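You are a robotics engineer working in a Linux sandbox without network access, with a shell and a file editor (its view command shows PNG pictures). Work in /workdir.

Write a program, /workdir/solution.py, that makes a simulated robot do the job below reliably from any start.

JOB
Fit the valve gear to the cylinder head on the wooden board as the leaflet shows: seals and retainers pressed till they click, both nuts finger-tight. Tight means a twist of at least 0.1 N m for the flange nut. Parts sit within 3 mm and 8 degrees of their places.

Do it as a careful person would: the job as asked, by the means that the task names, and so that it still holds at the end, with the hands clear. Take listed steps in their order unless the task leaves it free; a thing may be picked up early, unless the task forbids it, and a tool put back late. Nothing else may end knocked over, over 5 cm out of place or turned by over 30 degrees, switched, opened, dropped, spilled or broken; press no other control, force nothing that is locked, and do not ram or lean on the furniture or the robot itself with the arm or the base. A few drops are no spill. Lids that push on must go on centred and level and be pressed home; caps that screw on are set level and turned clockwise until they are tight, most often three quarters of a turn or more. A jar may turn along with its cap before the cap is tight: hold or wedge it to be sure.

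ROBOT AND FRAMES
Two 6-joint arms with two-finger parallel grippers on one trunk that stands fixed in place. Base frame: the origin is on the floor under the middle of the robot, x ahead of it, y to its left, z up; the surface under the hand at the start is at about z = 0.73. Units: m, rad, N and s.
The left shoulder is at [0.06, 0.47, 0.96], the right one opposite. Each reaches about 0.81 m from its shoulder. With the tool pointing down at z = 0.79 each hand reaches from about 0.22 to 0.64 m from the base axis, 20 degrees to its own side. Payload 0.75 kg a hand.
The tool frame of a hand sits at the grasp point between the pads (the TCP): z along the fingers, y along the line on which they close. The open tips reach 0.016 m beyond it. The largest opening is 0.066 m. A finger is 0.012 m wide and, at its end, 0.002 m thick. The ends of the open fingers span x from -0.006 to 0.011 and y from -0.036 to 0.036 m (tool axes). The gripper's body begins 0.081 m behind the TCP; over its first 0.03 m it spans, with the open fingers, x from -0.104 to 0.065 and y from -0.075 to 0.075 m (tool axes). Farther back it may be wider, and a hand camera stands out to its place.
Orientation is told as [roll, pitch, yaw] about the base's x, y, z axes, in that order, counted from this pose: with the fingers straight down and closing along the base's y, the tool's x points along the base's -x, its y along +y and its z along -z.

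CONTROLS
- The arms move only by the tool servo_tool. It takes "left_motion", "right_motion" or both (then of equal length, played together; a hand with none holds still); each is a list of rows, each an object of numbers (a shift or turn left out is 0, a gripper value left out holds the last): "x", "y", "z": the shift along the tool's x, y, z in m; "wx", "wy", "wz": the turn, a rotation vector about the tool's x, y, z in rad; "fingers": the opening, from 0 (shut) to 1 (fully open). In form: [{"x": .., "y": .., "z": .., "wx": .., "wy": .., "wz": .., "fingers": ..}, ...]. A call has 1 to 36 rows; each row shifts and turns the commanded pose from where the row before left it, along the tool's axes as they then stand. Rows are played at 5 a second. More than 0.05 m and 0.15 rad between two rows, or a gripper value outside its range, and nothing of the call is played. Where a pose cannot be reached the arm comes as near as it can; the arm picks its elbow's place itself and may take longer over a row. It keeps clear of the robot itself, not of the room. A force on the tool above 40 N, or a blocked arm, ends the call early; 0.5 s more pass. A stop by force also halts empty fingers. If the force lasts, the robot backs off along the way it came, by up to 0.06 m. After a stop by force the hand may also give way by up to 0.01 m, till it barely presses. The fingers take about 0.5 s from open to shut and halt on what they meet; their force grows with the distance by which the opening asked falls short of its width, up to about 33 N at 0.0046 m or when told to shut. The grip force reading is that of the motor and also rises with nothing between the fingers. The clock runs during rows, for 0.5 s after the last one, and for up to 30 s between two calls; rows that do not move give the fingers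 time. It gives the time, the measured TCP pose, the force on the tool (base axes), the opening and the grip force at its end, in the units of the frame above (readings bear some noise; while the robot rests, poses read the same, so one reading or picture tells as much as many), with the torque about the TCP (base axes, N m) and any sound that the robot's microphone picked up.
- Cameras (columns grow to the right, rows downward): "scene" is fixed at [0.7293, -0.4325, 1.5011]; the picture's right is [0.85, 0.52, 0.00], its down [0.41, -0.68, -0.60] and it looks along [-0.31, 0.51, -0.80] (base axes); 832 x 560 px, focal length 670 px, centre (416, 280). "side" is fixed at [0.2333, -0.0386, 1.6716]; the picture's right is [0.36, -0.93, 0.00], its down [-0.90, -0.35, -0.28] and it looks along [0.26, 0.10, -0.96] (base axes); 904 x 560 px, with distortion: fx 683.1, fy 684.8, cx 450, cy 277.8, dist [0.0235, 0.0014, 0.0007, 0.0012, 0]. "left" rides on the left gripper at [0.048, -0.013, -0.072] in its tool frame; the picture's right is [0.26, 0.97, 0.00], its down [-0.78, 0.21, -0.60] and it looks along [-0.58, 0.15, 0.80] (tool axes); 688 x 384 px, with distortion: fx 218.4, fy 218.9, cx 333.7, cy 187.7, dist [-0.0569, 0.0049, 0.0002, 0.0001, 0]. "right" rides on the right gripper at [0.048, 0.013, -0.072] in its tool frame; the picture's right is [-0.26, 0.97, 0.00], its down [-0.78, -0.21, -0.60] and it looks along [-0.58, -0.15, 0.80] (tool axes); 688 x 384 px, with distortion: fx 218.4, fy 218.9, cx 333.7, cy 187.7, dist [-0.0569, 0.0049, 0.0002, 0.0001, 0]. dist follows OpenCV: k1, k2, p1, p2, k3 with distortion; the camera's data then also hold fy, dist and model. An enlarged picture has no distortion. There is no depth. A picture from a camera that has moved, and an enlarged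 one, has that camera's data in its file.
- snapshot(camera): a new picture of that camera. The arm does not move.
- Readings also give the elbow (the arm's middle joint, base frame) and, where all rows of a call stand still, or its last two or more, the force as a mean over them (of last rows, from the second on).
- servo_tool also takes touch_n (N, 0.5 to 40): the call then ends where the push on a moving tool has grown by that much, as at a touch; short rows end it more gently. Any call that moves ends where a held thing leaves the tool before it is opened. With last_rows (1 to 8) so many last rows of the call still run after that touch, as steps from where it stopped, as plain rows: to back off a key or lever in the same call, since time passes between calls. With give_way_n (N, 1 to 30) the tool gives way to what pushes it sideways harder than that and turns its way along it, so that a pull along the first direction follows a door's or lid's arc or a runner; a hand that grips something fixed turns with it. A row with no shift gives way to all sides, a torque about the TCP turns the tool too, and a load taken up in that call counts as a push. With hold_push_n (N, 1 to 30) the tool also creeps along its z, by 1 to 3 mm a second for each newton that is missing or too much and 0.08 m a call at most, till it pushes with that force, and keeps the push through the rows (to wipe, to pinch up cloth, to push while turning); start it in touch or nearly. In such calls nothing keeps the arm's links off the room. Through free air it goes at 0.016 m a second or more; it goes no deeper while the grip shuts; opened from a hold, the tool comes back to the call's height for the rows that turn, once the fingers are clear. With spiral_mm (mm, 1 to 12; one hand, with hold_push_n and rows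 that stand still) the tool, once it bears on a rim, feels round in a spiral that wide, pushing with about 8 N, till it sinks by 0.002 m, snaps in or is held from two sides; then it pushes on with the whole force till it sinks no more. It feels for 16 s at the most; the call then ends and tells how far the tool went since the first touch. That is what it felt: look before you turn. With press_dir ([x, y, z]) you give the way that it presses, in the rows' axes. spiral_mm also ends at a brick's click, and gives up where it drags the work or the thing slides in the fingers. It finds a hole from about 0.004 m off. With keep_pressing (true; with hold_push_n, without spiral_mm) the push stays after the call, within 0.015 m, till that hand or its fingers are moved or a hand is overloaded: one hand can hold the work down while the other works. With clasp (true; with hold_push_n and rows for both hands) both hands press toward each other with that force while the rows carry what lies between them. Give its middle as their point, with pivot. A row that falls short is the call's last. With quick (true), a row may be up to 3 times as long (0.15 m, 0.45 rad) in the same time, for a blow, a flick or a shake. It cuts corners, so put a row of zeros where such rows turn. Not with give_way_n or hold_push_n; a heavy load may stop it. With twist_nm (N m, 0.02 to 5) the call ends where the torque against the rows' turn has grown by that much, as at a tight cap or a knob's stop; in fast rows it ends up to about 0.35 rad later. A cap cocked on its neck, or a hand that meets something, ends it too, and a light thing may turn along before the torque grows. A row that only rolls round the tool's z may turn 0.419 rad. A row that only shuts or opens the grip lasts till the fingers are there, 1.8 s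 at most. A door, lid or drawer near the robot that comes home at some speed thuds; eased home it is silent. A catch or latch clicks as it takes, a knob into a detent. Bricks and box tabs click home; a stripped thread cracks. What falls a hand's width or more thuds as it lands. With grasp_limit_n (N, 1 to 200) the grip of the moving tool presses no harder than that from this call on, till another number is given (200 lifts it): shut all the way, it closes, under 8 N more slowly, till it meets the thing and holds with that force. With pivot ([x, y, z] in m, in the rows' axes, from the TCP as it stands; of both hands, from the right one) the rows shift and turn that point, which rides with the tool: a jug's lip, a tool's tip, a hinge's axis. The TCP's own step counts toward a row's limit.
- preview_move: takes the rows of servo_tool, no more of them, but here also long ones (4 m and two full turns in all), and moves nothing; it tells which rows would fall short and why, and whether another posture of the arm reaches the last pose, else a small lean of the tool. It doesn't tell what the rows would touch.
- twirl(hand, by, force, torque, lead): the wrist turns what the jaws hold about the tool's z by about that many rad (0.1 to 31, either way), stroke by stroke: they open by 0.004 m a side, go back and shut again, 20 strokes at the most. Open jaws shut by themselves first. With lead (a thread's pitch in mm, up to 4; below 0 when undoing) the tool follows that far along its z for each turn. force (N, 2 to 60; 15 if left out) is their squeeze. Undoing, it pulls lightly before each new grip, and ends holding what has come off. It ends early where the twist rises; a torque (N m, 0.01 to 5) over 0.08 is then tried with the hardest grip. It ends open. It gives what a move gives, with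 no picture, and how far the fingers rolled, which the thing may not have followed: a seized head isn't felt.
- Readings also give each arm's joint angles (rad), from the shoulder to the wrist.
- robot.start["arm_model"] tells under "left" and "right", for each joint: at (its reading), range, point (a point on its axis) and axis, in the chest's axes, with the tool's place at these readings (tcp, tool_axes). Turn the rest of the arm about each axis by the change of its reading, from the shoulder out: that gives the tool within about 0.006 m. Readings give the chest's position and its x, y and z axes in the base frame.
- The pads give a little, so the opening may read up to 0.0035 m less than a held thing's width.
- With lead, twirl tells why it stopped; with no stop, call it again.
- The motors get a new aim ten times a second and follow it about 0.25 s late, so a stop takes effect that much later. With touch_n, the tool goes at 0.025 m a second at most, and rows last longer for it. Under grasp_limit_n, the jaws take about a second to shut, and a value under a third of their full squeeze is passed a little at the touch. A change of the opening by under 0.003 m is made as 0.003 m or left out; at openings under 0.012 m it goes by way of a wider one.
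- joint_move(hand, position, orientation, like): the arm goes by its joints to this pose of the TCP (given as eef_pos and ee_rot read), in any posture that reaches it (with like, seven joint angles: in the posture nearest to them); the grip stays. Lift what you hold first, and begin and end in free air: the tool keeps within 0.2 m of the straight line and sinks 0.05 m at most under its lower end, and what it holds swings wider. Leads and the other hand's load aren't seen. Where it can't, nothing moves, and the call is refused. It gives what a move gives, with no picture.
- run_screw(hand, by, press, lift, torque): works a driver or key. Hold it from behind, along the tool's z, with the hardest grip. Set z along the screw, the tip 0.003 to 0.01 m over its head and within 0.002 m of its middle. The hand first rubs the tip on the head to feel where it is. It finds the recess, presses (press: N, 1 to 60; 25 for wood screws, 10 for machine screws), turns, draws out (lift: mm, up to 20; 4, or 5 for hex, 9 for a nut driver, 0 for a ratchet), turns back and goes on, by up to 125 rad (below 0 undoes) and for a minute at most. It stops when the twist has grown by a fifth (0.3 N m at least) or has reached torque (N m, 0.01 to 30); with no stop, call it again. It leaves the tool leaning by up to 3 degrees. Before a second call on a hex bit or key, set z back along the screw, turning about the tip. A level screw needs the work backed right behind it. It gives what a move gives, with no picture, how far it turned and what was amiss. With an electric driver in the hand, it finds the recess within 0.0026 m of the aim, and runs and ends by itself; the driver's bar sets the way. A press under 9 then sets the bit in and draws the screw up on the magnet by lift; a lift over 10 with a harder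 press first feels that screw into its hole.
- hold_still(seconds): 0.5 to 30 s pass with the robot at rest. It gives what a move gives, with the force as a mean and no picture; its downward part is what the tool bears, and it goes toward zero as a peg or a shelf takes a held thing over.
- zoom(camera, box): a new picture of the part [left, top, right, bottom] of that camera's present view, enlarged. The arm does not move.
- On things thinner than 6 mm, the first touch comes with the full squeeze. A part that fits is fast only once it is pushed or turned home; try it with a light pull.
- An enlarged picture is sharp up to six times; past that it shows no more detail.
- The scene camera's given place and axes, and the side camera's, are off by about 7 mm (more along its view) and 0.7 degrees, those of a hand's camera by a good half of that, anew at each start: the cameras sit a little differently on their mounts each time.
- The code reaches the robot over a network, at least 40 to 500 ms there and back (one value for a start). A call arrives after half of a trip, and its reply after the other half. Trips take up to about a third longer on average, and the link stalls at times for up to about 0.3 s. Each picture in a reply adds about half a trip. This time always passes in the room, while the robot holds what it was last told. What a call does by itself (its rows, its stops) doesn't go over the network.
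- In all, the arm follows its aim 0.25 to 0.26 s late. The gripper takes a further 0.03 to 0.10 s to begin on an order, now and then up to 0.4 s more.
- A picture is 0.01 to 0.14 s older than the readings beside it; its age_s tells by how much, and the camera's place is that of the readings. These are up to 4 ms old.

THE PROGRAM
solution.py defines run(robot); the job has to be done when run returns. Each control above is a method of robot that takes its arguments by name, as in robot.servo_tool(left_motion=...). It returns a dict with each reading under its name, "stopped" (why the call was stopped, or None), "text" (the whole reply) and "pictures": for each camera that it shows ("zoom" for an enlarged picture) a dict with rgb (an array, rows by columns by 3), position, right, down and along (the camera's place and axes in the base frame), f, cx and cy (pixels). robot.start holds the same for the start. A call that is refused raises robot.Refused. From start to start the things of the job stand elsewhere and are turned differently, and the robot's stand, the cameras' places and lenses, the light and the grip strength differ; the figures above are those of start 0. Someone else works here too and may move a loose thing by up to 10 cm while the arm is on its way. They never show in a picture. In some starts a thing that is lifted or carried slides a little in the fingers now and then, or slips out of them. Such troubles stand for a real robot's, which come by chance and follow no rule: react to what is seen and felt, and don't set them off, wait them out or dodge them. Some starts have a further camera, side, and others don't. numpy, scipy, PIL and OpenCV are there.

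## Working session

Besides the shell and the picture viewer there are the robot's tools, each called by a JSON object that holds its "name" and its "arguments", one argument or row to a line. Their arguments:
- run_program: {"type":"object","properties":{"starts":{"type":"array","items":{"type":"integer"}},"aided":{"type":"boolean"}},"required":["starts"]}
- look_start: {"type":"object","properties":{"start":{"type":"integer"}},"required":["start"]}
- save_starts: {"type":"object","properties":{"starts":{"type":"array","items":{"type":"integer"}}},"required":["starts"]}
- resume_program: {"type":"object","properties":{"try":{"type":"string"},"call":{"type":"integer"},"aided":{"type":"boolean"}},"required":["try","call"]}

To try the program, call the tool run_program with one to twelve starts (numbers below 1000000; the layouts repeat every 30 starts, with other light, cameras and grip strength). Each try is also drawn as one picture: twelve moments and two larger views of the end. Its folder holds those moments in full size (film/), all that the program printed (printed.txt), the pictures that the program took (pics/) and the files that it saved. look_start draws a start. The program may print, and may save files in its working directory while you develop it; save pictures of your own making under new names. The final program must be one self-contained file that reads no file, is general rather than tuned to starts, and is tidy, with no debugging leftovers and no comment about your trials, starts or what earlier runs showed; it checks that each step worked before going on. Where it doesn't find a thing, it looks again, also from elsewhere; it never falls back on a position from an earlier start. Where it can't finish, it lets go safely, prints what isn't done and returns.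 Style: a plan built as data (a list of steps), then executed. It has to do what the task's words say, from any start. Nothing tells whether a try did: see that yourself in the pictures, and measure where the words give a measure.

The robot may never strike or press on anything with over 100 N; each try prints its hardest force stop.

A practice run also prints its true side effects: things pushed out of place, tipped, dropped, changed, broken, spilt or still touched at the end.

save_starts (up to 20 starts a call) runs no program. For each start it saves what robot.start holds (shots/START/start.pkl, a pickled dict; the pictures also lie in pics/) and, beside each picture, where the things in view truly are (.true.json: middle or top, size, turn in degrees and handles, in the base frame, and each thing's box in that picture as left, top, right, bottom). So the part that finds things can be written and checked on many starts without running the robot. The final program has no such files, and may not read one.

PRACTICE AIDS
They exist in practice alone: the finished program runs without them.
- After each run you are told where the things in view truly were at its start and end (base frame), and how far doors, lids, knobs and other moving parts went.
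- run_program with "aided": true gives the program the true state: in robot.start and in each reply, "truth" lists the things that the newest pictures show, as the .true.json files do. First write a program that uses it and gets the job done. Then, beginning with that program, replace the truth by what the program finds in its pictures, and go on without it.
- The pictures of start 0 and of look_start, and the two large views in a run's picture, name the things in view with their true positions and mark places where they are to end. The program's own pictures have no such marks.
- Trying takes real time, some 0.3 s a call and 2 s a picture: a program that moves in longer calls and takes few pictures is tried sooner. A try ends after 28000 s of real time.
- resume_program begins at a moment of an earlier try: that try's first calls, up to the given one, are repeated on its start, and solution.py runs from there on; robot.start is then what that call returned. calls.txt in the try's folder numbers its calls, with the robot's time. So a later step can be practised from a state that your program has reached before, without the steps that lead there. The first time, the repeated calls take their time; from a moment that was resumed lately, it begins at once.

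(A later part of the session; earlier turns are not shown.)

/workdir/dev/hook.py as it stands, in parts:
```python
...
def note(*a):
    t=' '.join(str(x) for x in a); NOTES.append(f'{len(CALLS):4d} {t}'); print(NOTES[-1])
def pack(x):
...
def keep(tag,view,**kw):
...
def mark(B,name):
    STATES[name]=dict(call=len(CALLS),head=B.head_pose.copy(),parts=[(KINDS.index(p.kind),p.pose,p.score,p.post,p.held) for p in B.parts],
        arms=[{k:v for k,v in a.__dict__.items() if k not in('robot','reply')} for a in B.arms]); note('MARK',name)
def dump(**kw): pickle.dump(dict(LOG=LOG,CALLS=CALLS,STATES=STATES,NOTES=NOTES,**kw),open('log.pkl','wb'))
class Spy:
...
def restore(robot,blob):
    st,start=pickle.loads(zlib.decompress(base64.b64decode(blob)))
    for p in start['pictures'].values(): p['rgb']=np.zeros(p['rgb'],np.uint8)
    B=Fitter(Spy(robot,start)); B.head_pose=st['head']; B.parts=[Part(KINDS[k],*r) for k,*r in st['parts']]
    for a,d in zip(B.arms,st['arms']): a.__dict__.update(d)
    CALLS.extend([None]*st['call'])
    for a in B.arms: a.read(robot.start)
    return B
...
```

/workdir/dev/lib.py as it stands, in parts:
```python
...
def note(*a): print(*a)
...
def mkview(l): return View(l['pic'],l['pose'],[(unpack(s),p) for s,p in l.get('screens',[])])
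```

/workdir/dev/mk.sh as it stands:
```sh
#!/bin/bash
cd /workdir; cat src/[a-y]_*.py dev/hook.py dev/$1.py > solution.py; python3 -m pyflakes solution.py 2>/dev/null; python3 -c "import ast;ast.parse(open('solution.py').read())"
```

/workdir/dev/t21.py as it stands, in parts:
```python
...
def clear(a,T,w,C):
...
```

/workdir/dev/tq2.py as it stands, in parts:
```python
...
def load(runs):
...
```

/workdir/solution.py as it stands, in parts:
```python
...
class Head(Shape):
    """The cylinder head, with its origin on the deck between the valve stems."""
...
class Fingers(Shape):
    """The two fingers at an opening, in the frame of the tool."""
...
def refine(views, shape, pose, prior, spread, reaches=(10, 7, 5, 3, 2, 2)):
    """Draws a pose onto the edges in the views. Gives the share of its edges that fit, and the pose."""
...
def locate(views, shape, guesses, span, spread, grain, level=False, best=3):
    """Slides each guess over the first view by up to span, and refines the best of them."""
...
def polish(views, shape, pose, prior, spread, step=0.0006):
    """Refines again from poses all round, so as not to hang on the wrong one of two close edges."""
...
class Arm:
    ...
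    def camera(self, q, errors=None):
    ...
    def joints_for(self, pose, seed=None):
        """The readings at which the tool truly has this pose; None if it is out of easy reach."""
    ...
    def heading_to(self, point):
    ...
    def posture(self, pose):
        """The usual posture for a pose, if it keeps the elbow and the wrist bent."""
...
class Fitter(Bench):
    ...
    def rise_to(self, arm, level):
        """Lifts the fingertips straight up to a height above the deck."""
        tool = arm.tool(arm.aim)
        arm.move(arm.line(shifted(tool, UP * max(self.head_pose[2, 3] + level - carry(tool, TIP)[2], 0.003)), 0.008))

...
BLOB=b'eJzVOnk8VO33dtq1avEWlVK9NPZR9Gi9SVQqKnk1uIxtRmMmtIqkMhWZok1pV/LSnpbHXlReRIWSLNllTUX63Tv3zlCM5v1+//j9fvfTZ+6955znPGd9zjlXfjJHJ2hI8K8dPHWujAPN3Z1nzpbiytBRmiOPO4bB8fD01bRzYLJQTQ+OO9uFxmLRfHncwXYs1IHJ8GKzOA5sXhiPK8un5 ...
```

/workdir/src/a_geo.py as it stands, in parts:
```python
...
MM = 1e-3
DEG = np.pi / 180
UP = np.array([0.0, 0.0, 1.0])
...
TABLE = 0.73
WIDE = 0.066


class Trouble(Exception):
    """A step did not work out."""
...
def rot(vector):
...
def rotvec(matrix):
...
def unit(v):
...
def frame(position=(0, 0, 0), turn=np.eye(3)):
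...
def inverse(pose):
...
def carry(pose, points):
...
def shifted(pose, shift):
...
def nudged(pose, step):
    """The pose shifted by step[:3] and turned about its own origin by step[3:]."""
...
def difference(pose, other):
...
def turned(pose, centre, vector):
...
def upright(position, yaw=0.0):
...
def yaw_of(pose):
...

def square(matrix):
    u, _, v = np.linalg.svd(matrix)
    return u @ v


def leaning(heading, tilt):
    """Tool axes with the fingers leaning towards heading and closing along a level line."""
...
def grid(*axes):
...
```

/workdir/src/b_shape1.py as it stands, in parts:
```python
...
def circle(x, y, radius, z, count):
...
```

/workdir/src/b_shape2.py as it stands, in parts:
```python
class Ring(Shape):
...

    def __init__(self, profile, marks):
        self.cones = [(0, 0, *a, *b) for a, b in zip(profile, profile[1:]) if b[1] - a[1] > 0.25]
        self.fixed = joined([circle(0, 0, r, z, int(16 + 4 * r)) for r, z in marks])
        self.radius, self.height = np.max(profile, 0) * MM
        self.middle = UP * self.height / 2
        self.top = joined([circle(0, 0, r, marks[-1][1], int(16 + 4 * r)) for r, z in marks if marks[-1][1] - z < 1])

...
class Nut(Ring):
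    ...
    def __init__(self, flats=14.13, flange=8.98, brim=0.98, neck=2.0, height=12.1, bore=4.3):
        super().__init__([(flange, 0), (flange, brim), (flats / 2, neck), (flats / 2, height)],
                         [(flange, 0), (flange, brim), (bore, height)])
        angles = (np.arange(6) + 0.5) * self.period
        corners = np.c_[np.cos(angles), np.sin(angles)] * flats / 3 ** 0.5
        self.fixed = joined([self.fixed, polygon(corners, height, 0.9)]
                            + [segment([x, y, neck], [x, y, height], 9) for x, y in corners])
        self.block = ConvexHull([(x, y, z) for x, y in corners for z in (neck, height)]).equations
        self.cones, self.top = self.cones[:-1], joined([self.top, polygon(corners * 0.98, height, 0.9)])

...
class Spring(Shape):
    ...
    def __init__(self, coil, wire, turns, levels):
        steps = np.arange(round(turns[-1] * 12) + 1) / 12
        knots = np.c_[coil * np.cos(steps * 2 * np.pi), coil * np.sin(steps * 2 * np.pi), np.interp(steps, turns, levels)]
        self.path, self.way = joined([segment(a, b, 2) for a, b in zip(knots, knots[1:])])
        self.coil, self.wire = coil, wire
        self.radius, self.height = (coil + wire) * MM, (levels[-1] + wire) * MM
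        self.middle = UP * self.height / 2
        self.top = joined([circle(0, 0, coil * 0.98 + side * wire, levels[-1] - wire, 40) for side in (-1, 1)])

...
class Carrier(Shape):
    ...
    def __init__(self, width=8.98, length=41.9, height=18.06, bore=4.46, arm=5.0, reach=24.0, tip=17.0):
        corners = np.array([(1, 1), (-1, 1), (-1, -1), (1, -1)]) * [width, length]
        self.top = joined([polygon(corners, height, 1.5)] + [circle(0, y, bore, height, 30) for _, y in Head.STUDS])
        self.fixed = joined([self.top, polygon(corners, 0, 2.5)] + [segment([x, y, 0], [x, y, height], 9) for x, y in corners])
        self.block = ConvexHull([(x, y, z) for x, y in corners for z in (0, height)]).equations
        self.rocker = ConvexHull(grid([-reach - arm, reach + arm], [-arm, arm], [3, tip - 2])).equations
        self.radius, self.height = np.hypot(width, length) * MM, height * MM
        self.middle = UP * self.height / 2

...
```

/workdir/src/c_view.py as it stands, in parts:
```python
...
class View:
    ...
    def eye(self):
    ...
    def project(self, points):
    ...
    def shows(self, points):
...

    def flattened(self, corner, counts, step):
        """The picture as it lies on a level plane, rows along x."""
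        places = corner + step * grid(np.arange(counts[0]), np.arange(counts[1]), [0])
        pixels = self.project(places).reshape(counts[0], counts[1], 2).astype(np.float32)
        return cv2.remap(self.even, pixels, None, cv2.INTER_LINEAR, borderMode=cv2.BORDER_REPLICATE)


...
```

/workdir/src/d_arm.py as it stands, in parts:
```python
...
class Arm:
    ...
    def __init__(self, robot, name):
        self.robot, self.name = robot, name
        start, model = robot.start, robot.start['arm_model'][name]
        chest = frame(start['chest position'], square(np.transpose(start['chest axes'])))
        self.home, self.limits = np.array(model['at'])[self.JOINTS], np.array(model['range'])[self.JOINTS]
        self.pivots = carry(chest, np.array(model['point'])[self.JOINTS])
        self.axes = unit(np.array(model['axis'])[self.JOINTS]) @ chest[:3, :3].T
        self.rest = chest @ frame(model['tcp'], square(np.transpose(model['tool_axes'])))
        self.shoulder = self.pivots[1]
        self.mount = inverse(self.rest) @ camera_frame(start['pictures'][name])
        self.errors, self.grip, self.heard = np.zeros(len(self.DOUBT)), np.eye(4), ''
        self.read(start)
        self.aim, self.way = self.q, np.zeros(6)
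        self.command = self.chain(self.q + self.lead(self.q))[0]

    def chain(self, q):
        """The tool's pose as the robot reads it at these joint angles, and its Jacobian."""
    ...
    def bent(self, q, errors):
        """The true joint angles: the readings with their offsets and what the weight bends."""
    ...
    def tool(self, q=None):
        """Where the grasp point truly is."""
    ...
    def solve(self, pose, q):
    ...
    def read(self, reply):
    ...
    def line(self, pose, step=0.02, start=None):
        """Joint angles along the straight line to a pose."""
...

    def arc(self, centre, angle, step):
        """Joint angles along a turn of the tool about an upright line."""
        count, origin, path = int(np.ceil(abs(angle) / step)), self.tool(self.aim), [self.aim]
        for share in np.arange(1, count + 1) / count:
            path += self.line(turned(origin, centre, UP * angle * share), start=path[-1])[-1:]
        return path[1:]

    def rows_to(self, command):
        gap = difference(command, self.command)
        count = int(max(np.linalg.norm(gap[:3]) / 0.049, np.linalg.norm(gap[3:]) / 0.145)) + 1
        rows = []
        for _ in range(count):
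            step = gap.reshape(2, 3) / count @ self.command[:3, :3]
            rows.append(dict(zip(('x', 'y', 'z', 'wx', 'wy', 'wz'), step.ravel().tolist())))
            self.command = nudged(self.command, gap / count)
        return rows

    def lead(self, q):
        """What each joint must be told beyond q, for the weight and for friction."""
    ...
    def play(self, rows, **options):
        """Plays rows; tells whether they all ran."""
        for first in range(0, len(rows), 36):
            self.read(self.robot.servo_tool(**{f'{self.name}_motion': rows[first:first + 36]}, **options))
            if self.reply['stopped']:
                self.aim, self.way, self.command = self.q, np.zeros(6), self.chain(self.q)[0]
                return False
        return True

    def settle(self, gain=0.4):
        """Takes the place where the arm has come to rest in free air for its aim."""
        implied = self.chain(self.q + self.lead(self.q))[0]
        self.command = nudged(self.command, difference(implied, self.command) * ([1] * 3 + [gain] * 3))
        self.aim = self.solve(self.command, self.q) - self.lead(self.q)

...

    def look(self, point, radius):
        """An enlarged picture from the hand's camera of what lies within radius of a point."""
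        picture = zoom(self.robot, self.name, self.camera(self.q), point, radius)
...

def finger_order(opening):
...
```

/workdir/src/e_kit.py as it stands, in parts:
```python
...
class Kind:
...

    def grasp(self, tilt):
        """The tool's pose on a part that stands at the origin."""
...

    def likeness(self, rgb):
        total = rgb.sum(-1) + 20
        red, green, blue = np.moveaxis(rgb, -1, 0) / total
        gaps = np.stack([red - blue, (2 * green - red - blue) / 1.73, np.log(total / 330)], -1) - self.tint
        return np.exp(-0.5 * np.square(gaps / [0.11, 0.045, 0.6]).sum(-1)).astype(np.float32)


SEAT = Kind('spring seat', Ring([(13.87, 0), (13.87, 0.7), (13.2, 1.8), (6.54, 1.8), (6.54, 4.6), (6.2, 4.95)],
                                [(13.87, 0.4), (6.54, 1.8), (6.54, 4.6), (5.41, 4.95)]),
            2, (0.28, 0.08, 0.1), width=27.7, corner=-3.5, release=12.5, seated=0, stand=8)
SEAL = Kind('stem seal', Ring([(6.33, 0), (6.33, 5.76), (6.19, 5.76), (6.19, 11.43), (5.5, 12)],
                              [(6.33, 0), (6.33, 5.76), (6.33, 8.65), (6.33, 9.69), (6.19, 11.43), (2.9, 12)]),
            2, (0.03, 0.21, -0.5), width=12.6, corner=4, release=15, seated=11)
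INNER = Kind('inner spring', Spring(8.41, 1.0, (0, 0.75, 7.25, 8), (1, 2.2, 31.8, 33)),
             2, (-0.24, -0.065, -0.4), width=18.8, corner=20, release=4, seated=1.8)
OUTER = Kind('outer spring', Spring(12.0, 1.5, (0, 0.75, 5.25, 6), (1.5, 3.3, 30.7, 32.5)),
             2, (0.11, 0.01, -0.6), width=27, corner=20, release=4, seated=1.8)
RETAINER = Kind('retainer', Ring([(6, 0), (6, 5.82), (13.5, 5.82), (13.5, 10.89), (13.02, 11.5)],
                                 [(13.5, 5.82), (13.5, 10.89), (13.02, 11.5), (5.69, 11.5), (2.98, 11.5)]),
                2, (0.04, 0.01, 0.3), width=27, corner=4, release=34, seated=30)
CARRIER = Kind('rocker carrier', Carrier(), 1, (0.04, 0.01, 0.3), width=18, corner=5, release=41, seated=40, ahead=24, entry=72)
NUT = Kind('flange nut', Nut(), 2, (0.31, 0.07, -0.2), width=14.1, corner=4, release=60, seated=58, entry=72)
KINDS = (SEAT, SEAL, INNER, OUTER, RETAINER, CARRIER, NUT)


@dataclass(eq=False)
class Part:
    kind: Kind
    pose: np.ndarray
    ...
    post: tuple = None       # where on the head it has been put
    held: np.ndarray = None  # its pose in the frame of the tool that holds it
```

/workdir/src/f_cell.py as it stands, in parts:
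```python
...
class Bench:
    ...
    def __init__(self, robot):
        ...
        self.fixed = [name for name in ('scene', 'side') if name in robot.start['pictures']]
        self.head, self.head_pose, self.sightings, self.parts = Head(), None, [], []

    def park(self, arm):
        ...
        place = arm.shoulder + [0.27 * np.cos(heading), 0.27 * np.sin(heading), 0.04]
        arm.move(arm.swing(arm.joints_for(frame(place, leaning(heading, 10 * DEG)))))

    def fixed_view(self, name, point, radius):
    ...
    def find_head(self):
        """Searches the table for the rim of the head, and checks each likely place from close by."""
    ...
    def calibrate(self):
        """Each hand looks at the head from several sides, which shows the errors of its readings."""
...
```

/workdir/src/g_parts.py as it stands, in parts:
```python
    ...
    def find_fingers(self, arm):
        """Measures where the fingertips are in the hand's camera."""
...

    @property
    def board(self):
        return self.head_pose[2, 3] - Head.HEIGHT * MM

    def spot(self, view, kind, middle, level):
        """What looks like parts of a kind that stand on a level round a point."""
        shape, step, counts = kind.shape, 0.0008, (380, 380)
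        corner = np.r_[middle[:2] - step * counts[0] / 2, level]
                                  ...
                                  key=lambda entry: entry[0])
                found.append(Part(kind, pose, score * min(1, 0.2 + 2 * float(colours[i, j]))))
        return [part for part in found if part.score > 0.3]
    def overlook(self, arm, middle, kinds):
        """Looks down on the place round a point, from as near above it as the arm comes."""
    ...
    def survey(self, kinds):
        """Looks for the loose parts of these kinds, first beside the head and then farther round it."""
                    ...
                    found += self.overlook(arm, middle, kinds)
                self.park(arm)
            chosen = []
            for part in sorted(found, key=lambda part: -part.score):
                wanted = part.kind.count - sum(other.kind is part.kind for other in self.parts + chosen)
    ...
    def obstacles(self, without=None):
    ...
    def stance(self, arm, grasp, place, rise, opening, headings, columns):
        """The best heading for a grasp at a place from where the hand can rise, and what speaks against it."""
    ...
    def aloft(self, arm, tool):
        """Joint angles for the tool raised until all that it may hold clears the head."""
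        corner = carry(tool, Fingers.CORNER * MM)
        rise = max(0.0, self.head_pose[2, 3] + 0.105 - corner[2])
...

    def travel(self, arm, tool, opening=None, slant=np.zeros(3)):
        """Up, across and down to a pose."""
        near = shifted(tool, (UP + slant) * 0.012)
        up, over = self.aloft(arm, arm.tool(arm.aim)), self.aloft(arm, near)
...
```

```bash
cd /workdir; cp -r src /tmp/src_old; python3 - <<'E'
s=open('src/d_arm.py').read()
a=s.index('    def settle(self'); b=s.index('    def look(self')
new='''    def settle(self, gain=1.0):
        """Takes the place where the arm has come to rest in free air for its aim."""
        implied = self.chain(self.q + self.lead(self.q))[0]
        self.command = nudged(self.command, difference(implied, self.command) * ([gain] * 3 + [0.4 * gain] * 3))
        told = self.solve(self.command, self.q)
        self.aim = self.q if told is None else told - self.lead(self.q)

    def move(self, path, opening=None, gain=1.0):
        """A move through free air."""
        rows = self.rows(path) + [STILL]
        if opening is not None:
            rows[0]['fingers'] = finger_order(opening)
        if not self.play(rows):
            raise Trouble(f'the {self.name} arm was stopped: {self.reply["stopped"]}')
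        self.settle(gain)

    def set_fingers(self, opening):
        self.play([{'fingers': finger_order(opening)}, STILL])
        self.settle()

    def place(self, point):
        """Where a point of the tool is."""
        return carry(self.tool(), point)

    def lag(self, point):
        """How far a point of the tool stays above where it is aimed."""
        return (self.place(point) - carry(self.tool(self.aim), point))[2]

    def jacobian(self, point):
        """How a point of the tool shifts with each joint."""
        pose, jacobian = self.chain(self.bent(self.q, self.errors))
        return jacobian[:3] + np.cross(jacobian[3:].T, carry(pose @ self.grip, point) - pose[:3, 3]).T

    def hover(self, goal, point, tolerance, slant=np.zeros(3)):
        """Comes down to a pose, the same way each time, till the readings say that it is there."""
        aside = np.cross(UP, unit(goal[:3, 3] - self.shoulder)) * 0.002
        for attempt in range(7):
            miss = self.place(point) - carry(goal, point)
            note('  hover', miss * 1e3)
            if np.hypot(*(miss - slant * miss[2])[:2]) < tolerance * (1 + 0.1 * attempt) and abs(miss[2]) < 0.002:
                break
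            path = self.line(shifted(goal, (UP + slant) * 0.012 + aside), 0.008)
            self.move(path + self.line(goal, 0.004, path[-1]), gain=0.6 if attempt else 0.9)
        self.settle()

    def lower(self, point, place, slack, slant=np.zeros(3), sway=0.0):
        """Takes a point of the tool down to a place in short steps, swaying where it sticks. Tells whether it got there."""
        free, stuck, least = [0, 4], False, self.lag(point)
        while (miss := self.place(point) - place)[2] > 0.0007:
            if self.lag(point) - least > slack:
                return False
            drop = 0.0015 if stuck else max(miss[2] / np.ceil(miss[2] / 0.0035), 0.0015)
            q = self.line(shifted(self.tool(self.aim), -(UP + slant) * drop))[-1]
            rates = self.jacobian(point)
            q[free] -= 0.3 * np.linalg.solve(rates[:2, free], np.clip((miss - slant * miss[2])[:2], -0.002, 0.002))
            swing = np.eye(6)[0] * sway / np.linalg.norm(rates[:, 0])
            if not self.play(self.rows([q + side * swing for side in ((1, 1, -1, -1, 0) if stuck and sway else (0,))])):
                raise Trouble(f'the {self.name} arm was stopped: {self.reply["stopped"]}')
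            progress = miss[2] - (self.place(point) - place)[2]
            stuck = progress < 0.35 * drop
            if progress > 0.6 * drop:
                least = min(self.lag(point), least + 0.3 * drop)
        return True

    def press(self, force, point):
        """Bears straight down with a point of the tool, each joint taking its share."""
        self.aim, self.way = self.q, np.array([0, 1, 0, 0, 0, 0])
        target = self.chain(self.q + self.lead(self.q) - force * self.jacobian(point)[2] / self.STIFFNESS)[0]
        middle = nudged(self.command, difference(target, self.command) / 2)
        return self.play(self.rows_to(middle) + self.rows_to(target) + [STILL] * 2)

    def twist(self):
        """The torque on the tool about the vertical."""
        return self.reply[f'{self.name}_ft_torque'][2]

'''
s=s[:a]+new+s[b:]
a=s.index('    def arc(self'); b=s.index('    def rows_to(self')
s=s[:a]+'''    def arc(self, centre, angle, sink=0.0):
        """Joint angles along a turn of the tool about an upright line."""
        count, origin, path = int(np.ceil(abs(angle) / (5 * DEG))) or 1, self.tool(self.aim), [self.aim]
        for share in np.arange(1, count + 1) / count:
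            path += self.line(shifted(turned(origin, centre, UP * angle * share), -UP * sink * share), start=path[-1])[-1:]
        return path[1:]

'''+s[b:]
s=s.replace("self.errors, self.grip, self.heard = np.zeros(len(self.DOUBT)), np.eye(4), ''","self.errors, self.grip = np.zeros(len(self.DOUBT)), np.eye(4)\n        self.heard, self.parked = '', False")
s=s.replace("        for first in range(0, len(rows), 36):\n","        self.parked = False\n        for first in range(0, len(rows), 36):\n")
open('src/d_arm.py','w').write(s)
s=open('src/a_geo.py').read()
s=s.replace("WIDE = 0.066\n","WIDE = 0.066\nSTILL = {'x': 0.0}\n")
open('src/a_geo.py','w').write(s)

s=open('src/b_shape1.py').read()
s=s.replace('''    def __init__(self, profile, marks):
''','''    def __init__(self, profile, marks, face):
''').replace('''        self.radius, self.height = np.max(profile, 0) * MM
''','''        self.face = circle(0, 0, *face, 24)[0] * MM
        self.radius, self.height = np.max(profile, 0) * MM
''')
open('src/b_shape1.py','w').write(s)
s=open('src/b_shape2.py').read()
s=s.replace("[(flange, 0), (flange, brim), (bore, height)])","[(flange, 0), (flange, brim), (bore, height)], (5.8, height))")
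s=s.replace("        self.coil, self.wire = coil, wire\n","        self.coil, self.wire, self.face = coil, wire, self.path[-48::2] * MM\n")
s=s.replace("        self.radius, self.height = np.hypot(width, length) * MM, height * MM\n","        self.face = grid([-6, 6], np.linspace(-38, 38, 12), [height]) * MM\n        self.radius, self.height = np.hypot(width, length) * MM, height * MM\n")
s=s.replace("@@","")
open('src/b_shape2.py','w').write(s)
s=open('src/e_kit.py').read()
s=s.replace("(5.41, 4.95)]),","(5.41, 4.95)], (10, 1.8)),").replace("(6.19, 11.43), (2.9, 12)]),","(6.19, 11.43), (2.9, 12)], (4.3, 12)),").replace("(2.98, 11.5)]),","(2.98, 11.5)], (9.5, 11.5)),")
s=s.replace("release=4, seated=1.8","release=3.3, seated=1.8").replace("release=34, seated=30","release=34, seated=32").replace("corner=4, release=60, seated=58","corner=5, release=67, seated=65.3")
open('src/e_kit.py','w').write(s)
s=open('src/c_view.py').read()
s=s.replace('''    def flattened(self''','''    def colour(self, points):
        """The usual colour at those of these points that show."""
        pixels = self.project(points[self.shows(points)]).astype(int)
        return np.median(self.even[pixels[:, 1], pixels[:, 0]], 0) if len(pixels) else np.zeros(3)

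    def flattened(self''')
open('src/c_view.py','w').write(s)
E
cat > dev/t28.py <<'E'
from lib import *
np.set_printoptions(precision=2)
res={}
for run in sys.argv[1:]:
  D=pickle.load(open(f'/workdir/runs/{run}/log.pkl','rb'))
  for l in D['LOG']:
    if 'fit' in l and l['shape'][0]=='K':
        k=KINDS[l['shape'][1]]; v=mkview(l); c=v.colour(carry(l['fit'],k.shape.face)); t=c.sum()+20; r,g,b=c/t
        res.setdefault(k.name,[]).append((l['call'],l['score'],float(k.likeness(c)),r-b,(2*g-r-b)/1.73,np.log(t/330)))
for n,r in res.items():
    r=np.array(r); print(n,len(r),'tint',[k.tint for k in KINDS if k.name==n][0],'mean',r[:,3:].mean(0),'sd',r[:,3:].std(0)); print('  ',[(int(x[0]),round(float(x[1]),2),round(float(x[2]),2)) for x in r[np.argsort(r[:,2])[:5]]])
E
python3 dev/t28.py 014_start12 021_start12 023_start12
```

```text
Traceback (most recent call last):
  File "/workdir/dev/t28.py", line 1, in <module>
    from lib import *
  File "/workdir/dev/lib.py", line 2, in <module>
    exec(''.join(open(f).read() for f in sorted(glob.glob('/workdir/src/[a-z]_*.py'))))
    ~~~~^^^^^^^^^^^^^^^^^^^^^^^^^^^^^^^^^^^^^^^^^^^^^^^^^^^^^^^^^^^^^^^^^^^^^^^^^^^^^^^
  File "<string>", line 812, in <module>
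TypeError: Ring.__init__() takes 3 positional arguments but 4 were given
```

```bash
cd /workdir; grep -n "class Ring" -A12 src/b_shape*.py | head -16; python3 - <<'E'
s=open('src/b_shape2.py').read()
s=s.replace('''    def __init__(self, profile, marks):
''','''    def __init__(self, profile, marks, face):
''').replace('''        self.radius, self.height = np.max(profile, 0) * MM
''','''        self.face = circle(0, 0, *face, 24)[0] * MM
        self.radius, self.height = np.max(profile, 0) * MM
''')
open('src/b_shape2.py','w').write(s)
E
python3 dev/t28.py 014_start12 021_start12 023_start12
```

```text
src/b_shape2.py:1:class Ring(Shape):
src/b_shape2.py-2-    """A turned part, with its origin in the middle of its foot. The profile runs up its outside."""
src/b_shape2.py-3-    period = 0.0
src/b_shape2.py-4-
src/b_shape2.py-5-    def __init__(self, profile, marks):
src/b_shape2.py-6-        self.cones = [(0, 0, *a, *b) for a, b in zip(profile, profile[1:]) if b[1] - a[1] > 0.25]
src/b_shape2.py-7-        self.fixed = joined([circle(0, 0, r, z, int(16 + 4 * r)) for r, z in marks])
src/b_shape2.py-8-        self.radius, self.height = np.max(profile, 0) * MM
src/b_shape2.py-9-        self.middle = UP * self.height / 2
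src/b_shape2.py-10-        self.top = joined([circle(0, 0, r, marks[-1][1], int(16 + 4 * r)) for r, z in marks if marks[-1][1] - z < 1])
src/b_shape2.py-11-
src/b_shape2.py-12-    def outline(self, eye):
src/b_shape2.py-13-        return joined([self.fixed] + [limbs(eye, c, round(c[5] - c[3]) + 1) for c in self.cones if c[5] - c[3] > 2])
spring seat 16 tint (0.28, 0.08, 0.1) mean [ 0.33  0.08 -0.17] sd [0.09 0.02 0.68]
   [(116, 0.0, 0.0), (160, 0.66, 0.51), (138, 0.76, 0.65), (157, 0.76, 0.65), (142, 0.75, 0.66)]
stem seal 28 tint (0.03, 0.21, -0.5) mean [-0.03  0.31 -0.28] sd [0.03 0.03 0.2 ]
   [(205, 0.64, 0.0), (232, 0.64, 0.0), (196, 0.61, 0.01), (201, 0.58, 0.02), (228, 0.61, 0.02)]
inner spring 12 tint (-0.24, -0.065, -0.4) mean [-0.35 -0.07 -0.57] sd [0.06 0.01 0.26]
   [(305, 0.57, 0.13), (342, 0.67, 0.19), (302, 0.56, 0.24), (321, 0.55, 0.37), (339, 0.62, 0.38)]
outer spring 12 tint (0.11, 0.01, -0.6) mean [ 0.13  0.02 -0.76] sd [0.03 0.01 0.2 ]
   [(453, 0.45, 0.65), (449, 0.46, 0.71), (391, 0.53, 0.77), (431, 0.58, 0.8), (428, 0.58, 0.81)]
retainer 12 tint (0.04, 0.01, 0.3) mean [0.06 0.01 0.12] sd [0.01 0.   0.04]
   [(537, 0.68, 0.89), (517, 0.57, 0.9), (486, 0.6, 0.9), (533, 0.63, 0.92), (505, 0.63, 0.92)]
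rocker carrier 6 tint (0.04, 0.01, 0.3) mean [0.04 0.   0.45] sd [0.   0.   0.12]
   [(595, 0.68, 0.82), (572, 0.78, 0.94), (575, 0.79, 0.94), (599, 0.77, 0.95), (560, 0.77, 0.98)]
flange nut 8 tint (0.31, 0.07, -0.2) mean [0.29 0.08 0.04] sd [0.02 0.   0.04]
   [(636, 0.74, 0.79), (832, 0.64, 0.83), (824, 0.66, 0.86), (731, 0.72, 0.86), (667, 0.73, 0.86)]
```

```bash
cd /workdir; python3 - <<'E'
s=open('src/e_kit.py').read()
a=s.index('    def likeness'); b=s.index('SEAT = Kind')
s=s[:a]+'''    def likeness(self, rgb):
        """How well colours suit it; a fuller shade of its own hue does too."""
        total = rgb.sum(-1) + 20
        red, green, blue = np.moveaxis(rgb, -1, 0) / total
        hue = np.stack([red - blue, (2 * green - red - blue) / 1.73], -1) / [0.11, 0.045]
        own = np.array(self.tint[:2]) / [0.11, 0.045]
        gap = hue - own * np.clip(hue @ own / (own @ own), 1, 1.6)[..., None]
        return np.exp(-0.5 * (np.square(gap).sum(-1) + ((np.log(total / 330) - self.tint[2]) / 0.6) ** 2)).astype(np.float32)


'''+s[b:]
open('src/e_kit.py','w').write(s)
s=open('src/f_cell.py').read()
s=s.replace('''        arm.move(arm.swing(arm.joints_for(frame(place, leaning(heading, 10 * DEG)))))
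''','''        if not arm.parked:
            arm.move(arm.swing(arm.posture(frame(place, leaning(heading, 10 * DEG)))))
        arm.parked = True
''')
open('src/f_cell.py','w').write(s)
s=open('src/g_parts.py').read()
s=s.replace('''    @property
    def board(self):
        return self.head_pose[2, 3] - Head.HEIGHT * MM

''','')
s=s.replace('''        """Up, across and down to a pose."""
''','''        """Up, across and down to a pose, with the other arm out of the way."""
        for other in self.arms:
            if other is not arm:
                self.clear(other)
''')
s=s.replace('''    def travel(self''','''    def clear(self, arm):
        """Lifts a hand out of the work and takes it aside."""
        if not arm.parked:
            arm.move(arm.line(arm.tool(self.aloft(arm, arm.tool(arm.aim)))))
            self.park(arm)

    def travel(self''')
open('src/g_parts.py','w').write(s)
s=open('src/f_cell.py').read()
s=s.replace("            self.park(arm)\n","            self.park(arm)\n        self.board = self.head_pose[2, 3] - Head.HEIGHT * MM\n") if 'self.board =' not in s else s
s=s.replace("self.head, self.head_pose, self.sightings, self.parts = Head(), None, [], []","self.head, self.head_pose, self.board = Head(), None, None\n        self.sightings, self.parts = [], []")
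open('src/f_cell.py','w').write(s)
s=open('dev/hook.py').read()
s=s.replace("B.head_pose=st['head'];","B.head_pose=st['head']; B.board=st.get('board',st['head'][2,3]-.056);").replace("head=B.head_pose.copy(),","head=B.head_pose.copy(),board=B.board,")
open('dev/hook.py','w').write(s)
E
cat > src/h_work.py <<'E'
# ---------------------------------------------------------------- handling the parts

class Handler(Bench):
    """Picks parts up and watches them in the fingers and on the head."""

    def place_of(self, post, level):
        return carry(self.head_pose, np.array([*post, level]) * MM)

    def level_of(self, pose):
        return (pose[2, 3] - self.head_pose[2, 3]) / MM

    def sight(self, arm, part, pose, span, spread, turns=(0.0,), level=False):
        """Looks for a part within span of a pose. Gives how sure the find is, and its pose."""
        shape = part.kind.shape
        view = self.view(arm, carry(pose, shape.middle), max(shape.radius, shape.height / 2) * 1.15 + span, part)
        guesses = [pose @ upright([0, 0, 0], turn) for turn in turns]
        fits = [refine([view], shape, guess, guess, spread, (7, 5, 3, 2, 2)) for guess in guesses]
        _, found = max(fits + [locate([view], shape, guesses, span, spread, 0.0003, level)], key=lambda fit: fit[0])
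        score, found = polish([view], shape, found, pose @ upright([0, 0, 0], yaw_of(inverse(pose) @ found)), spread)
        score *= min(1.0, 0.2 + 3 * float(part.kind.likeness(view.colour(carry(found, shape.face)))))
        keep(part.kind.name, view, shape=shape, fit=found, score=score, prior=pose, screens=view.screens)
        return score, found

    def sight_head(self, arm, point):
        """Measures the head's pose anew from this hand's camera."""
        view = self.view(arm, point, 0.05, self.head)
        spread = [0.002] * 3 + [0.005, 0.005, 0.02]
        score, pose = refine([view], self.head, self.head_pose, self.head_pose, spread, (8, 6, 4, 3, 2, 2))
        if score < 0.5:
            guesses = [self.head_pose @ upright([0, 0, 0], turn * DEG) for turn in (-6, -3, 0, 3, 6)]
            score, pose = max((score, pose), locate([view], self.head, guesses, 0.012, spread, 0.0008, True, 5),
                              key=lambda fit: fit[0])
        keep('head', view, shape=self.head, fit=pose, score=score, prior=self.head_pose, screens=view.screens)
        note('head', round(score, 2), difference(pose, self.head_pose) * 1e3)
        if score < 0.35:
            raise Trouble('the head is not where it was')
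        self.move_head(upright(pose[:3, 3], yaw_of(pose)))

    def move_head(self, pose):
        for part in self.parts:
            if part.post is not None:
                part.pose = pose @ inverse(self.head_pose) @ part.pose
        self.head_pose = pose

    def headings(self, kind, yaw, keyed):
        period = kind.shape.period if keyed else 6 * DEG
        return yaw + np.arange(period / 2, 2 * np.pi, period)

    def pick_stance(self, arm, part, tilt):
        kind = part.kind
        return self.stance(arm, kind.grasp(tilt), part.pose[:3, 3], 0.04, kind.width * MM + 0.012,
                           self.headings(kind, yaw_of(part.pose), kind in (NUT, CARRIER)), self.obstacles(part))

    def post_stance(self, arm, kind, post, tilt):
        return self.stance(arm, kind.grasp(tilt), self.place_of(post, kind.release),
                           (kind.entry + 16 - kind.release) * MM, kind.width * MM + 0.005,
                           self.headings(kind, yaw_of(self.head_pose), kind is CARRIER), self.obstacles())

    def choose(self, kind, post):
        """The part, the arm, the lean of its hand and the heading at the head that suit a post best."""
        options = []
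        for arm in self.arms:
            loose = [part for part in self.parts if part.kind is kind and part.post is None
                     and np.linalg.norm(part.pose[:3, 3] - arm.shoulder) < 0.76]
            for tilt in TILTS if loose else ():
                cost, heading = self.post_stance(arm, kind, post, tilt)
                options += [(cost + self.pick_stance(arm, part, tilt)[0] + 3 * tilt, part, arm, tilt, heading)
                            for part in loose if cost < 10]
        options = [option for option in options if option[0] < 20]
        if not options:
            raise Trouble(f'no {kind.name} was found within reach')
        note('choose', kind.name, post, [(round(float(o[0]), 1), o[2].name[0], round(o[3] / DEG), round(o[4] / DEG) % 360) for o in sorted(options, key=lambda o: o[0])[:3]])
        return min(options, key=lambda option: option[0])[1:]

    def pick(self, arm, part, tilt):
        kind, height = part.kind, part.pose[2, 3]
        heading = self.pick_stance(arm, part, tilt)[1]
        above = kind.shape.height - kind.corner * MM + 0.004
        slant = rot(UP * heading) @ [-0.8 * np.tan(tilt), 0, 0]
        self.travel(arm, upright(part.pose[:3, 3] + (UP + slant) * (above + 0.015), heading) @ kind.grasp(tilt),
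                    kind.width * MM + 0.012, slant)
        for span, turns in ((0.008, kind.turns), (0.003, (0.0,))):
            prior = upright(np.r_[part.pose[:2, 3], height], yaw_of(part.pose))
            score, pose = self.sight(arm, part, prior, span, [0.004, 0.004, 0.0007, 0.005, 0.005, 0.2], turns, True)
            note('see', round(score, 2), difference(pose, prior) * 1e3)
            if score < 0.35:
                raise Trouble(f'the {kind.name} is not where it was seen')
            if kind in (NUT, CARRIER):
                heading += wrapped(yaw_of(pose) - yaw_of(part.pose), kind.shape.period)
            part.pose = pose
            goal = upright(pose[:3, 3], heading) @ kind.grasp(tilt)
            arm.hover(shifted(goal, (UP + slant) * above), TIP, 0.0012, slant)
        if not arm.lower(TIP, carry(goal, TIP), 0.006, slant):
            raise Trouble(f'the hand did not get down to the {kind.name}')
        note('  at', difference(arm.tool(), goal) * 1e3)
        arm.set_fingers(0)
        part.held = inverse(arm.tool()) @ part.pose
        self.check_hold(arm, part)
        arm.move(arm.line(shifted(arm.tool(arm.aim), UP * 0.02), 0.004))

    def check_hold(self, arm, part):
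        """Measures how the part lies in the fingers."""
        kind = part.kind
        if arm.width < kind.width * MM - 0.005:
            raise Trouble(f'the {kind.name} is not in the fingers')
        score, pose = self.sight(arm, part, arm.tool() @ part.held, 0.003, [0.001] * 3 + [0.05] * 3)
        if score < 0.36:
            score, pose = max((score, pose), self.sight(arm, part, arm.tool() @ part.held, 0.008, [0.003] * 3 + [0.2] * 3),
                              key=lambda fit: fit[0])
        held = inverse(arm.tool()) @ pose
        note('hold', round(score, 2), arm.width, held[:3, 3] * 1e3, difference(held, part.held) * 1e3)
        if score > 0.27:
            part.held = held

    def tool_for(self, part, place, axes):
        """The tool's pose, near these axes, that has the held part stand upright at a place."""
        axes = rot(np.cross(axes @ part.held[:3, 2], UP)) @ axes
        if part.kind is CARRIER:
            axes = rot(UP * wrapped(yaw_of(self.head_pose) - yaw_of(axes @ part.held[:3, :3]), np.pi)) @ axes
        return frame(place - axes @ part.held[:3, 3], axes)

    def rise_to(self, arm, level):
        """Lifts the fingertips straight up to a height above the deck."""
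        tool = arm.tool(arm.aim)
        rise = max(self.head_pose[2, 3] + level * MM - carry(tool, TIP)[2], 0.003)
        arm.move(arm.line(shifted(tool, UP * rise), 0.008))

E
cat > src/i_fit.py <<'E'

class Fitter(Handler):
    """The steps of the job."""

    def fitted(self, kind, post):
        return next((part for part in self.parts if part.kind is kind and part.post == post), None)

    def thread(self, arm, part, post, axes):
        """Brings the held part over its post and down along it, lifting it and aiming anew where it sticks."""
        kind, start = part.kind, part.kind.entry + 4
        self.travel(arm, self.tool_for(part, self.place_of(post, kind.entry + 16), axes))
        outward = unit((self.place_of(post, 0) - arm.shoulder) * [1, 1, 0])
        self.check_hold(arm, part)
        for ahead, aside in AIMS:
            self.sight_head(arm, self.place_of(post, kind.entry - 10))
            foot, aim = part.held[:3, 3], (ahead * outward + aside * np.cross(UP, outward)) * MM
            arm.hover(self.tool_for(part, self.place_of(post, start) + aim, axes), foot, 0.0007)
            done = arm.lower(foot, self.place_of(post, kind.release) + aim, 0.006, sway=0.002)
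            self.check_hold(arm, part)
            pose = arm.tool() @ part.held
            note('down', done, (inverse(self.head_pose) @ pose)[:3, 3] * 1e3, 'lag', round(arm.lag(foot) * 1e3, 1))
            if self.level_of(pose) < kind.release + 1.2:
                return
            start = min(self.level_of(pose), kind.entry) + 4
            arm.press(0, foot)
        raise Trouble(f'the {kind.name} does not go down its post')

    def find_on_post(self, arm, part, post):
        """Looks whether a part sits on a post. Gives its pose."""
        kind = part.kind
        self.sight_head(arm, self.place_of(post, 30))
        prior = upright(self.place_of(post, kind.seated), yaw_of(part.pose))
        score, pose = self.sight(arm, part, prior, 0.005, [0.001, 0.001, 0.004, 0.05, 0.05, 0.3], kind.turns)
        note('seated', round(score, 2), (inverse(self.head_pose) @ pose)[:3, 3] * 1e3, rotvec(pose[:3, :3])[:2] * 1e3)
        off = difference(pose, prior)
        if score < 0.3 or np.hypot(*off[:2]) > 0.003 or off[2] > 0.0025 or pose[2, 2] < np.cos(7 * DEG):
            raise Trouble(f'the {kind.name} is not seen in its place')
        return pose

    def fit(self, kind, post):
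        part, arm, tilt, heading = self.choose(kind, post)
        self.pick(arm, part, tilt)
        self.thread(arm, part, post, leaning(heading, tilt))
        part.pose, part.held = arm.tool() @ part.held, None
        arm.set_fingers(kind.width * MM + 0.006)
        self.rise_to(arm, max(kind.seated + kind.shape.height / MM + 8, 35))
        part.pose, part.post = self.find_on_post(arm, part, post), post

    def stand_by(self, kind, post):
        """The arm, the lean of its hand and the heading that suit work on a fitted part best."""
        options = [(self.post_stance(arm, kind, post, tilt), arm, tilt) for arm in self.arms for tilt in TILTS[1:3]]
        (cost, heading), arm, tilt = min(options, key=lambda option: option[0][0] + option[1].parked)
        if cost == np.inf:
            raise Trouble(f'the {kind.name} is out of reach')
        return arm, tilt, heading

    def press(self, kind, post):
        """Presses a part home, a fingertip on each side of the stem, till it clicks."""
        part, (arm, tilt, heading) = self.fitted(kind, post), self.stand_by(kind, post)
        axes, top = leaning(heading, tilt), self.level_of(part.pose) + kind.shape.height / MM
        self.travel(arm, frame(self.place_of(post, top + 16) - axes @ TIP, axes), 0.02)
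        self.sight_head(arm, self.place_of(post, 30))
        arm.hover(frame(self.place_of(post, top + 5) - axes @ TIP, axes), TIP, 0.001)
        arm.set_fingers(0.0073 if kind is SEAL else 0.013)
        if arm.lower(TIP, self.place_of(post, top - 3), 0.003):
            raise Trouble(f'the fingers missed the {kind.name}')
        note('touch', (arm.place(TIP) - self.place_of(post, top)) * 1e3, arm.width)
        for force in range(8, 41, 4):
            if part.clicked or not arm.press(force, TIP):
                break
            note('press', force, (arm.place(TIP) - self.place_of(post, top)) * 1e3, arm.reply.get(arm.name + '_mean force'))
            part.clicked = 'snap' in arm.heard
        arm.press(0, TIP)
        self.rise_to(arm, top + 10)
        arm.set_fingers(0.02)
        if not part.clicked:
            raise Trouble(f'the {kind.name} did not click')

    def tighten(self, kind, post):
        """Runs a nut down in strokes about its own axis, till it stays behind the twisting fingers."""
        nut, tilt, opening = self.fitted(kind, post), 35 * DEG, 0.026
        arm = min(self.arms, key=lambda arm: np.linalg.norm(self.place_of(post, 0) - arm.shoulder))
        middle = arm.heading_to(self.place_of(post, 0))
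        self.travel(arm, upright(nut.pose[:3, 3] + UP * 0.02, middle + 30 * DEG) @ kind.grasp(tilt), opening)
        friction, twist, near = 0.0, 0.0, False
        for stroke in range(70):
            if near or stroke % 3 == 0:
                expected = yaw_of(inverse(self.head_pose) @ nut.pose)
                self.sight_nut(arm, nut)
                slipped = (yaw_of(inverse(self.head_pose) @ nut.pose) - expected + 10 * DEG) % kind.shape.period - 10 * DEG
                note('nut', stroke, round(self.level_of(nut.pose), 1), 'slipped', round(slipped / DEG), 'twist', round(twist, 2))
                if near and slipped > 10 * DEG and twist > 0.12:
                    return
                near = self.level_of(nut.pose) < NUT_HOME + 1.3
            heading = middle + 15 * DEG + wrapped(yaw_of(nut.pose) + 15 * DEG - middle, kind.shape.period)
            goal = upright(nut.pose[:3, 3], heading) @ kind.grasp(tilt)
            if stroke == 0:
                arm.hover(shifted(goal, UP * 0.011), TIP, 0.001)
                arm.lower(TIP, carry(goal, TIP), 0.005)
            arm.hover(goal, TIP, 0.0012)
            arm.set_fingers(0)
            if arm.width < kind.width * MM - 0.004:
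                raise Trouble('the fingers missed the nut')
            turn = 40 * DEG if near else heading - middle + 30 * DEG
            turn, twist = self.turn_nut(arm, nut, turn, 4 if near else 1, friction)
            arm.set_fingers(opening)
            arm.move(arm.arc(nut.pose[:3, 3], kind.shape.period if not near else turn))
            friction = abs(arm.twist())
        raise Trouble('the nut does not come tight')

    def sight_nut(self, arm, nut):
        self.sight_head(arm, nut.pose[:3, 3])
        prior = upright(self.place_of(nut.post, self.level_of(nut.pose)), yaw_of(nut.pose))
        score, pose = self.sight(arm, nut, prior, 0.003, [0.001, 0.001, 0.002, 0.02, 0.02, 0.3], NUT.turns)
        if score < 0.3:
            raise Trouble('the nut is not seen on its stud')
        nut.pose = upright(pose[:3, 3], yaw_of(pose))

    def turn_nut(self, arm, nut, angle, stages, friction):
        """Turns the gripped nut clockwise, stopping once it has resisted twice. Gives the turn and the highest twist."""
        centre, start, twists = nut.pose[:3, 3], arm.tool(), []
        while len(twists) < stages and sum(twist > 0.15 for twist in twists) < 2:
            if not arm.play(arm.rows(arm.arc(centre, -angle / stages, 0.002 / stages)) + [STILL]):
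                raise Trouble(f'the {arm.name} arm was stopped: {arm.reply["stopped"]}')
            twists.append(arm.twist() - friction)
        turn = -difference(arm.tool(), start)[5]
        note('turn', round(turn / DEG), np.array(twists) * 100, arm.width, (arm.tool() @ inverse(start) @ nut.pose - nut.pose)[:3, 3] * 1e3)
        nut.pose = upright(centre - UP * PITCH * turn / (2 * np.pi), yaw_of(nut.pose) - turn)
        return turn, max(twists)

E
cat > src/j_plan.py <<'E'

# ---------------------------------------------------------------- the plan

@dataclass(frozen=True)
class Step:
    action: str
    kind: Kind
    post: tuple


def make_plan():
    """The leaflet's steps in their order."""
    plan = []
    for kind, posts, actions in ((SEAT, Head.STEMS, ['fit']), (SEAL, Head.STEMS, ['fit', 'press']),
                                 (INNER, Head.STEMS, ['fit']), (OUTER, Head.STEMS, ['fit']),
                                 (RETAINER, Head.STEMS, ['fit', 'press']), (CARRIER, [(0.0, 0.0)], ['fit']),
                                 (NUT, Head.STUDS, ['fit', 'tighten'])):
        plan += [Step(action, kind, post) for post in posts[::-1] for action in actions]
    return plan

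E
python3 - <<'E'
s=open('/workdir/src/e_kit.py').read()
s=s.replace('''    def grasp(self''','''    @property
    def turns(self):
        """The turns about its axis at which it is worth looking for."""
        count = {INNER: 8, OUTER: 8, NUT: 4}.get(self, 1)
        return self.shape.period * np.arange(count) / count

    def grasp(self''')
s=s.replace("KINDS = (SEAT, SEAL, INNER, OUTER, RETAINER, CARRIER, NUT)\n","""KINDS = (SEAT, SEAL, INNER, OUTER, RETAINER, CARRIER, NUT)
NUT_HOME, PITCH = 58.1, 1.25 * MM
TIP = Fingers.CORNER * MM
TILTS = np.array([25, 30, 35, 40]) * DEG
AIMS = ((-0.2, 0), (-0.5, 0), (-0.2, 0), (-1, 0), (-0.5, 0.7), (-0.5, -0.7), (0.5, 0), (-1.5, 0), (0, 0))
""")
s=s.replace("    held: np.ndarray = None  # its pose in the frame of the tool that holds it\n","    held: np.ndarray = None  # its pose in the frame of the tool that holds it\n    clicked: bool = False\n")
open('/workdir/src/e_kit.py','w').write(s)
s=open('/workdir/src/a_geo.py').read()
s=s.replace("def square(","def wrapped(angle, period):\n    return (angle + period / 2) % period - period / 2\n\n\ndef square(")
open('/workdir/src/a_geo.py','w').write(s)
s=open('/workdir/src/g_parts.py').read()
s=s.replace("found.append(Part(kind, pose, score","found.append(Part(kind, upright(np.r_[pose[:2, 3], level], yaw_of(pose)), score").replace("carry(tool, Fingers.CORNER * MM)","carry(tool, TIP)")
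open('/workdir/src/g_parts.py','w').write(s)
E
cat > dev/e17.py <<'E'
def run(robot):
    if 'BLOB' in globals(): B=restore(robot,BLOB); first=int(STATE.split()[0])
    else: B=Fitter(Spy(robot)); first=0
    try:
        if 'BLOB' not in globals():
            for a in B.arms: B.park(a)
            B.find_head(); B.calibrate()
            for a in B.arms:
                B.overlook(a,np.r_[B.head_pose[:2,3]+[0,.15*np.sign(a.shoulder[1])],B.board],[]); B.find_fingers(a)
            B.survey(KINDS)
            note('parts',[(p.kind.name[-4:],round(p.score,2)) for p in B.parts])
        for i,step in list(enumerate(make_plan()))[first:]:
            mark(B,f'{i} {step.action} {step.kind.name}')
            if step.action=='fit':
                for a in B.arms: a.heard=''
            getattr(B,step.action)(step.kind,step.post)
        for a in B.arms: B.clear(a)
        note('DONE')
    except Trouble as e: note('TROUBLE',e)
    finally:
        dump(start=B.robot.start); open('notes.txt','w').write('\n'.join(NOTES)); print('\n'.join(x[:110] for x in NOTES[-3:]))
E
sed -i "s/NOTES.append(f'{len(CALLS):4d} {t}'); print(NOTES\[-1\])/NOTES.append(f'{len(CALLS):4d} {t}')/" dev/hook.py
cat > dev/rs.py <<'E'
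# rs.py RUN STEPNO eN : build solution.py resuming from a marked state; prints the call number
import sys,pickle,base64,zlib,subprocess
D=pickle.load(open(f'/workdir/runs/{sys.argv[1]}/log.pkl','rb')); name=[k for k in D['STATES'] if k.split()[0]==sys.argv[2]][0]; st=D['STATES'][name]; start=dict(D['start'])
start['pictures']={k:dict(p,rgb=p['rgb'] if isinstance(p['rgb'],tuple) else p['rgb'].shape) for k,p in start['pictures'].items()}
subprocess.run(['/workdir/dev/mk.sh',sys.argv[3]])
open('/workdir/solution.py','a').write('\nSTATE=%r\nBLOB=%r\n'%(name,base64.b64encode(zlib.compress(pickle.dumps((st,start))))))
print(name,'call',st['call'])
E
dev/mk.sh e17; python3 dev/t28.py 021_start12 | grep -v tint
```

```text
   [(168, 0.6, 0.47), (205, 0.64, 0.48), (164, 0.64, 0.49), (178, 0.52, 0.51), (181, 0.5, 0.57)]
   [(321, 0.55, 0.56), (302, 0.56, 0.57), (305, 0.57, 0.66), (339, 0.62, 0.71), (329, 0.61, 0.73)]
   [(391, 0.53, 0.77), (431, 0.58, 0.81), (453, 0.45, 0.82), (428, 0.58, 0.85), (449, 0.46, 0.85)]
   [(486, 0.6, 0.9), (537, 0.68, 0.92), (517, 0.57, 0.93), (469, 0.54, 0.94), (533, 0.63, 0.94)]
   [(595, 0.68, 0.82), (572, 0.78, 0.94), (575, 0.79, 0.94), (599, 0.77, 0.95), (560, 0.77, 0.98)]
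```

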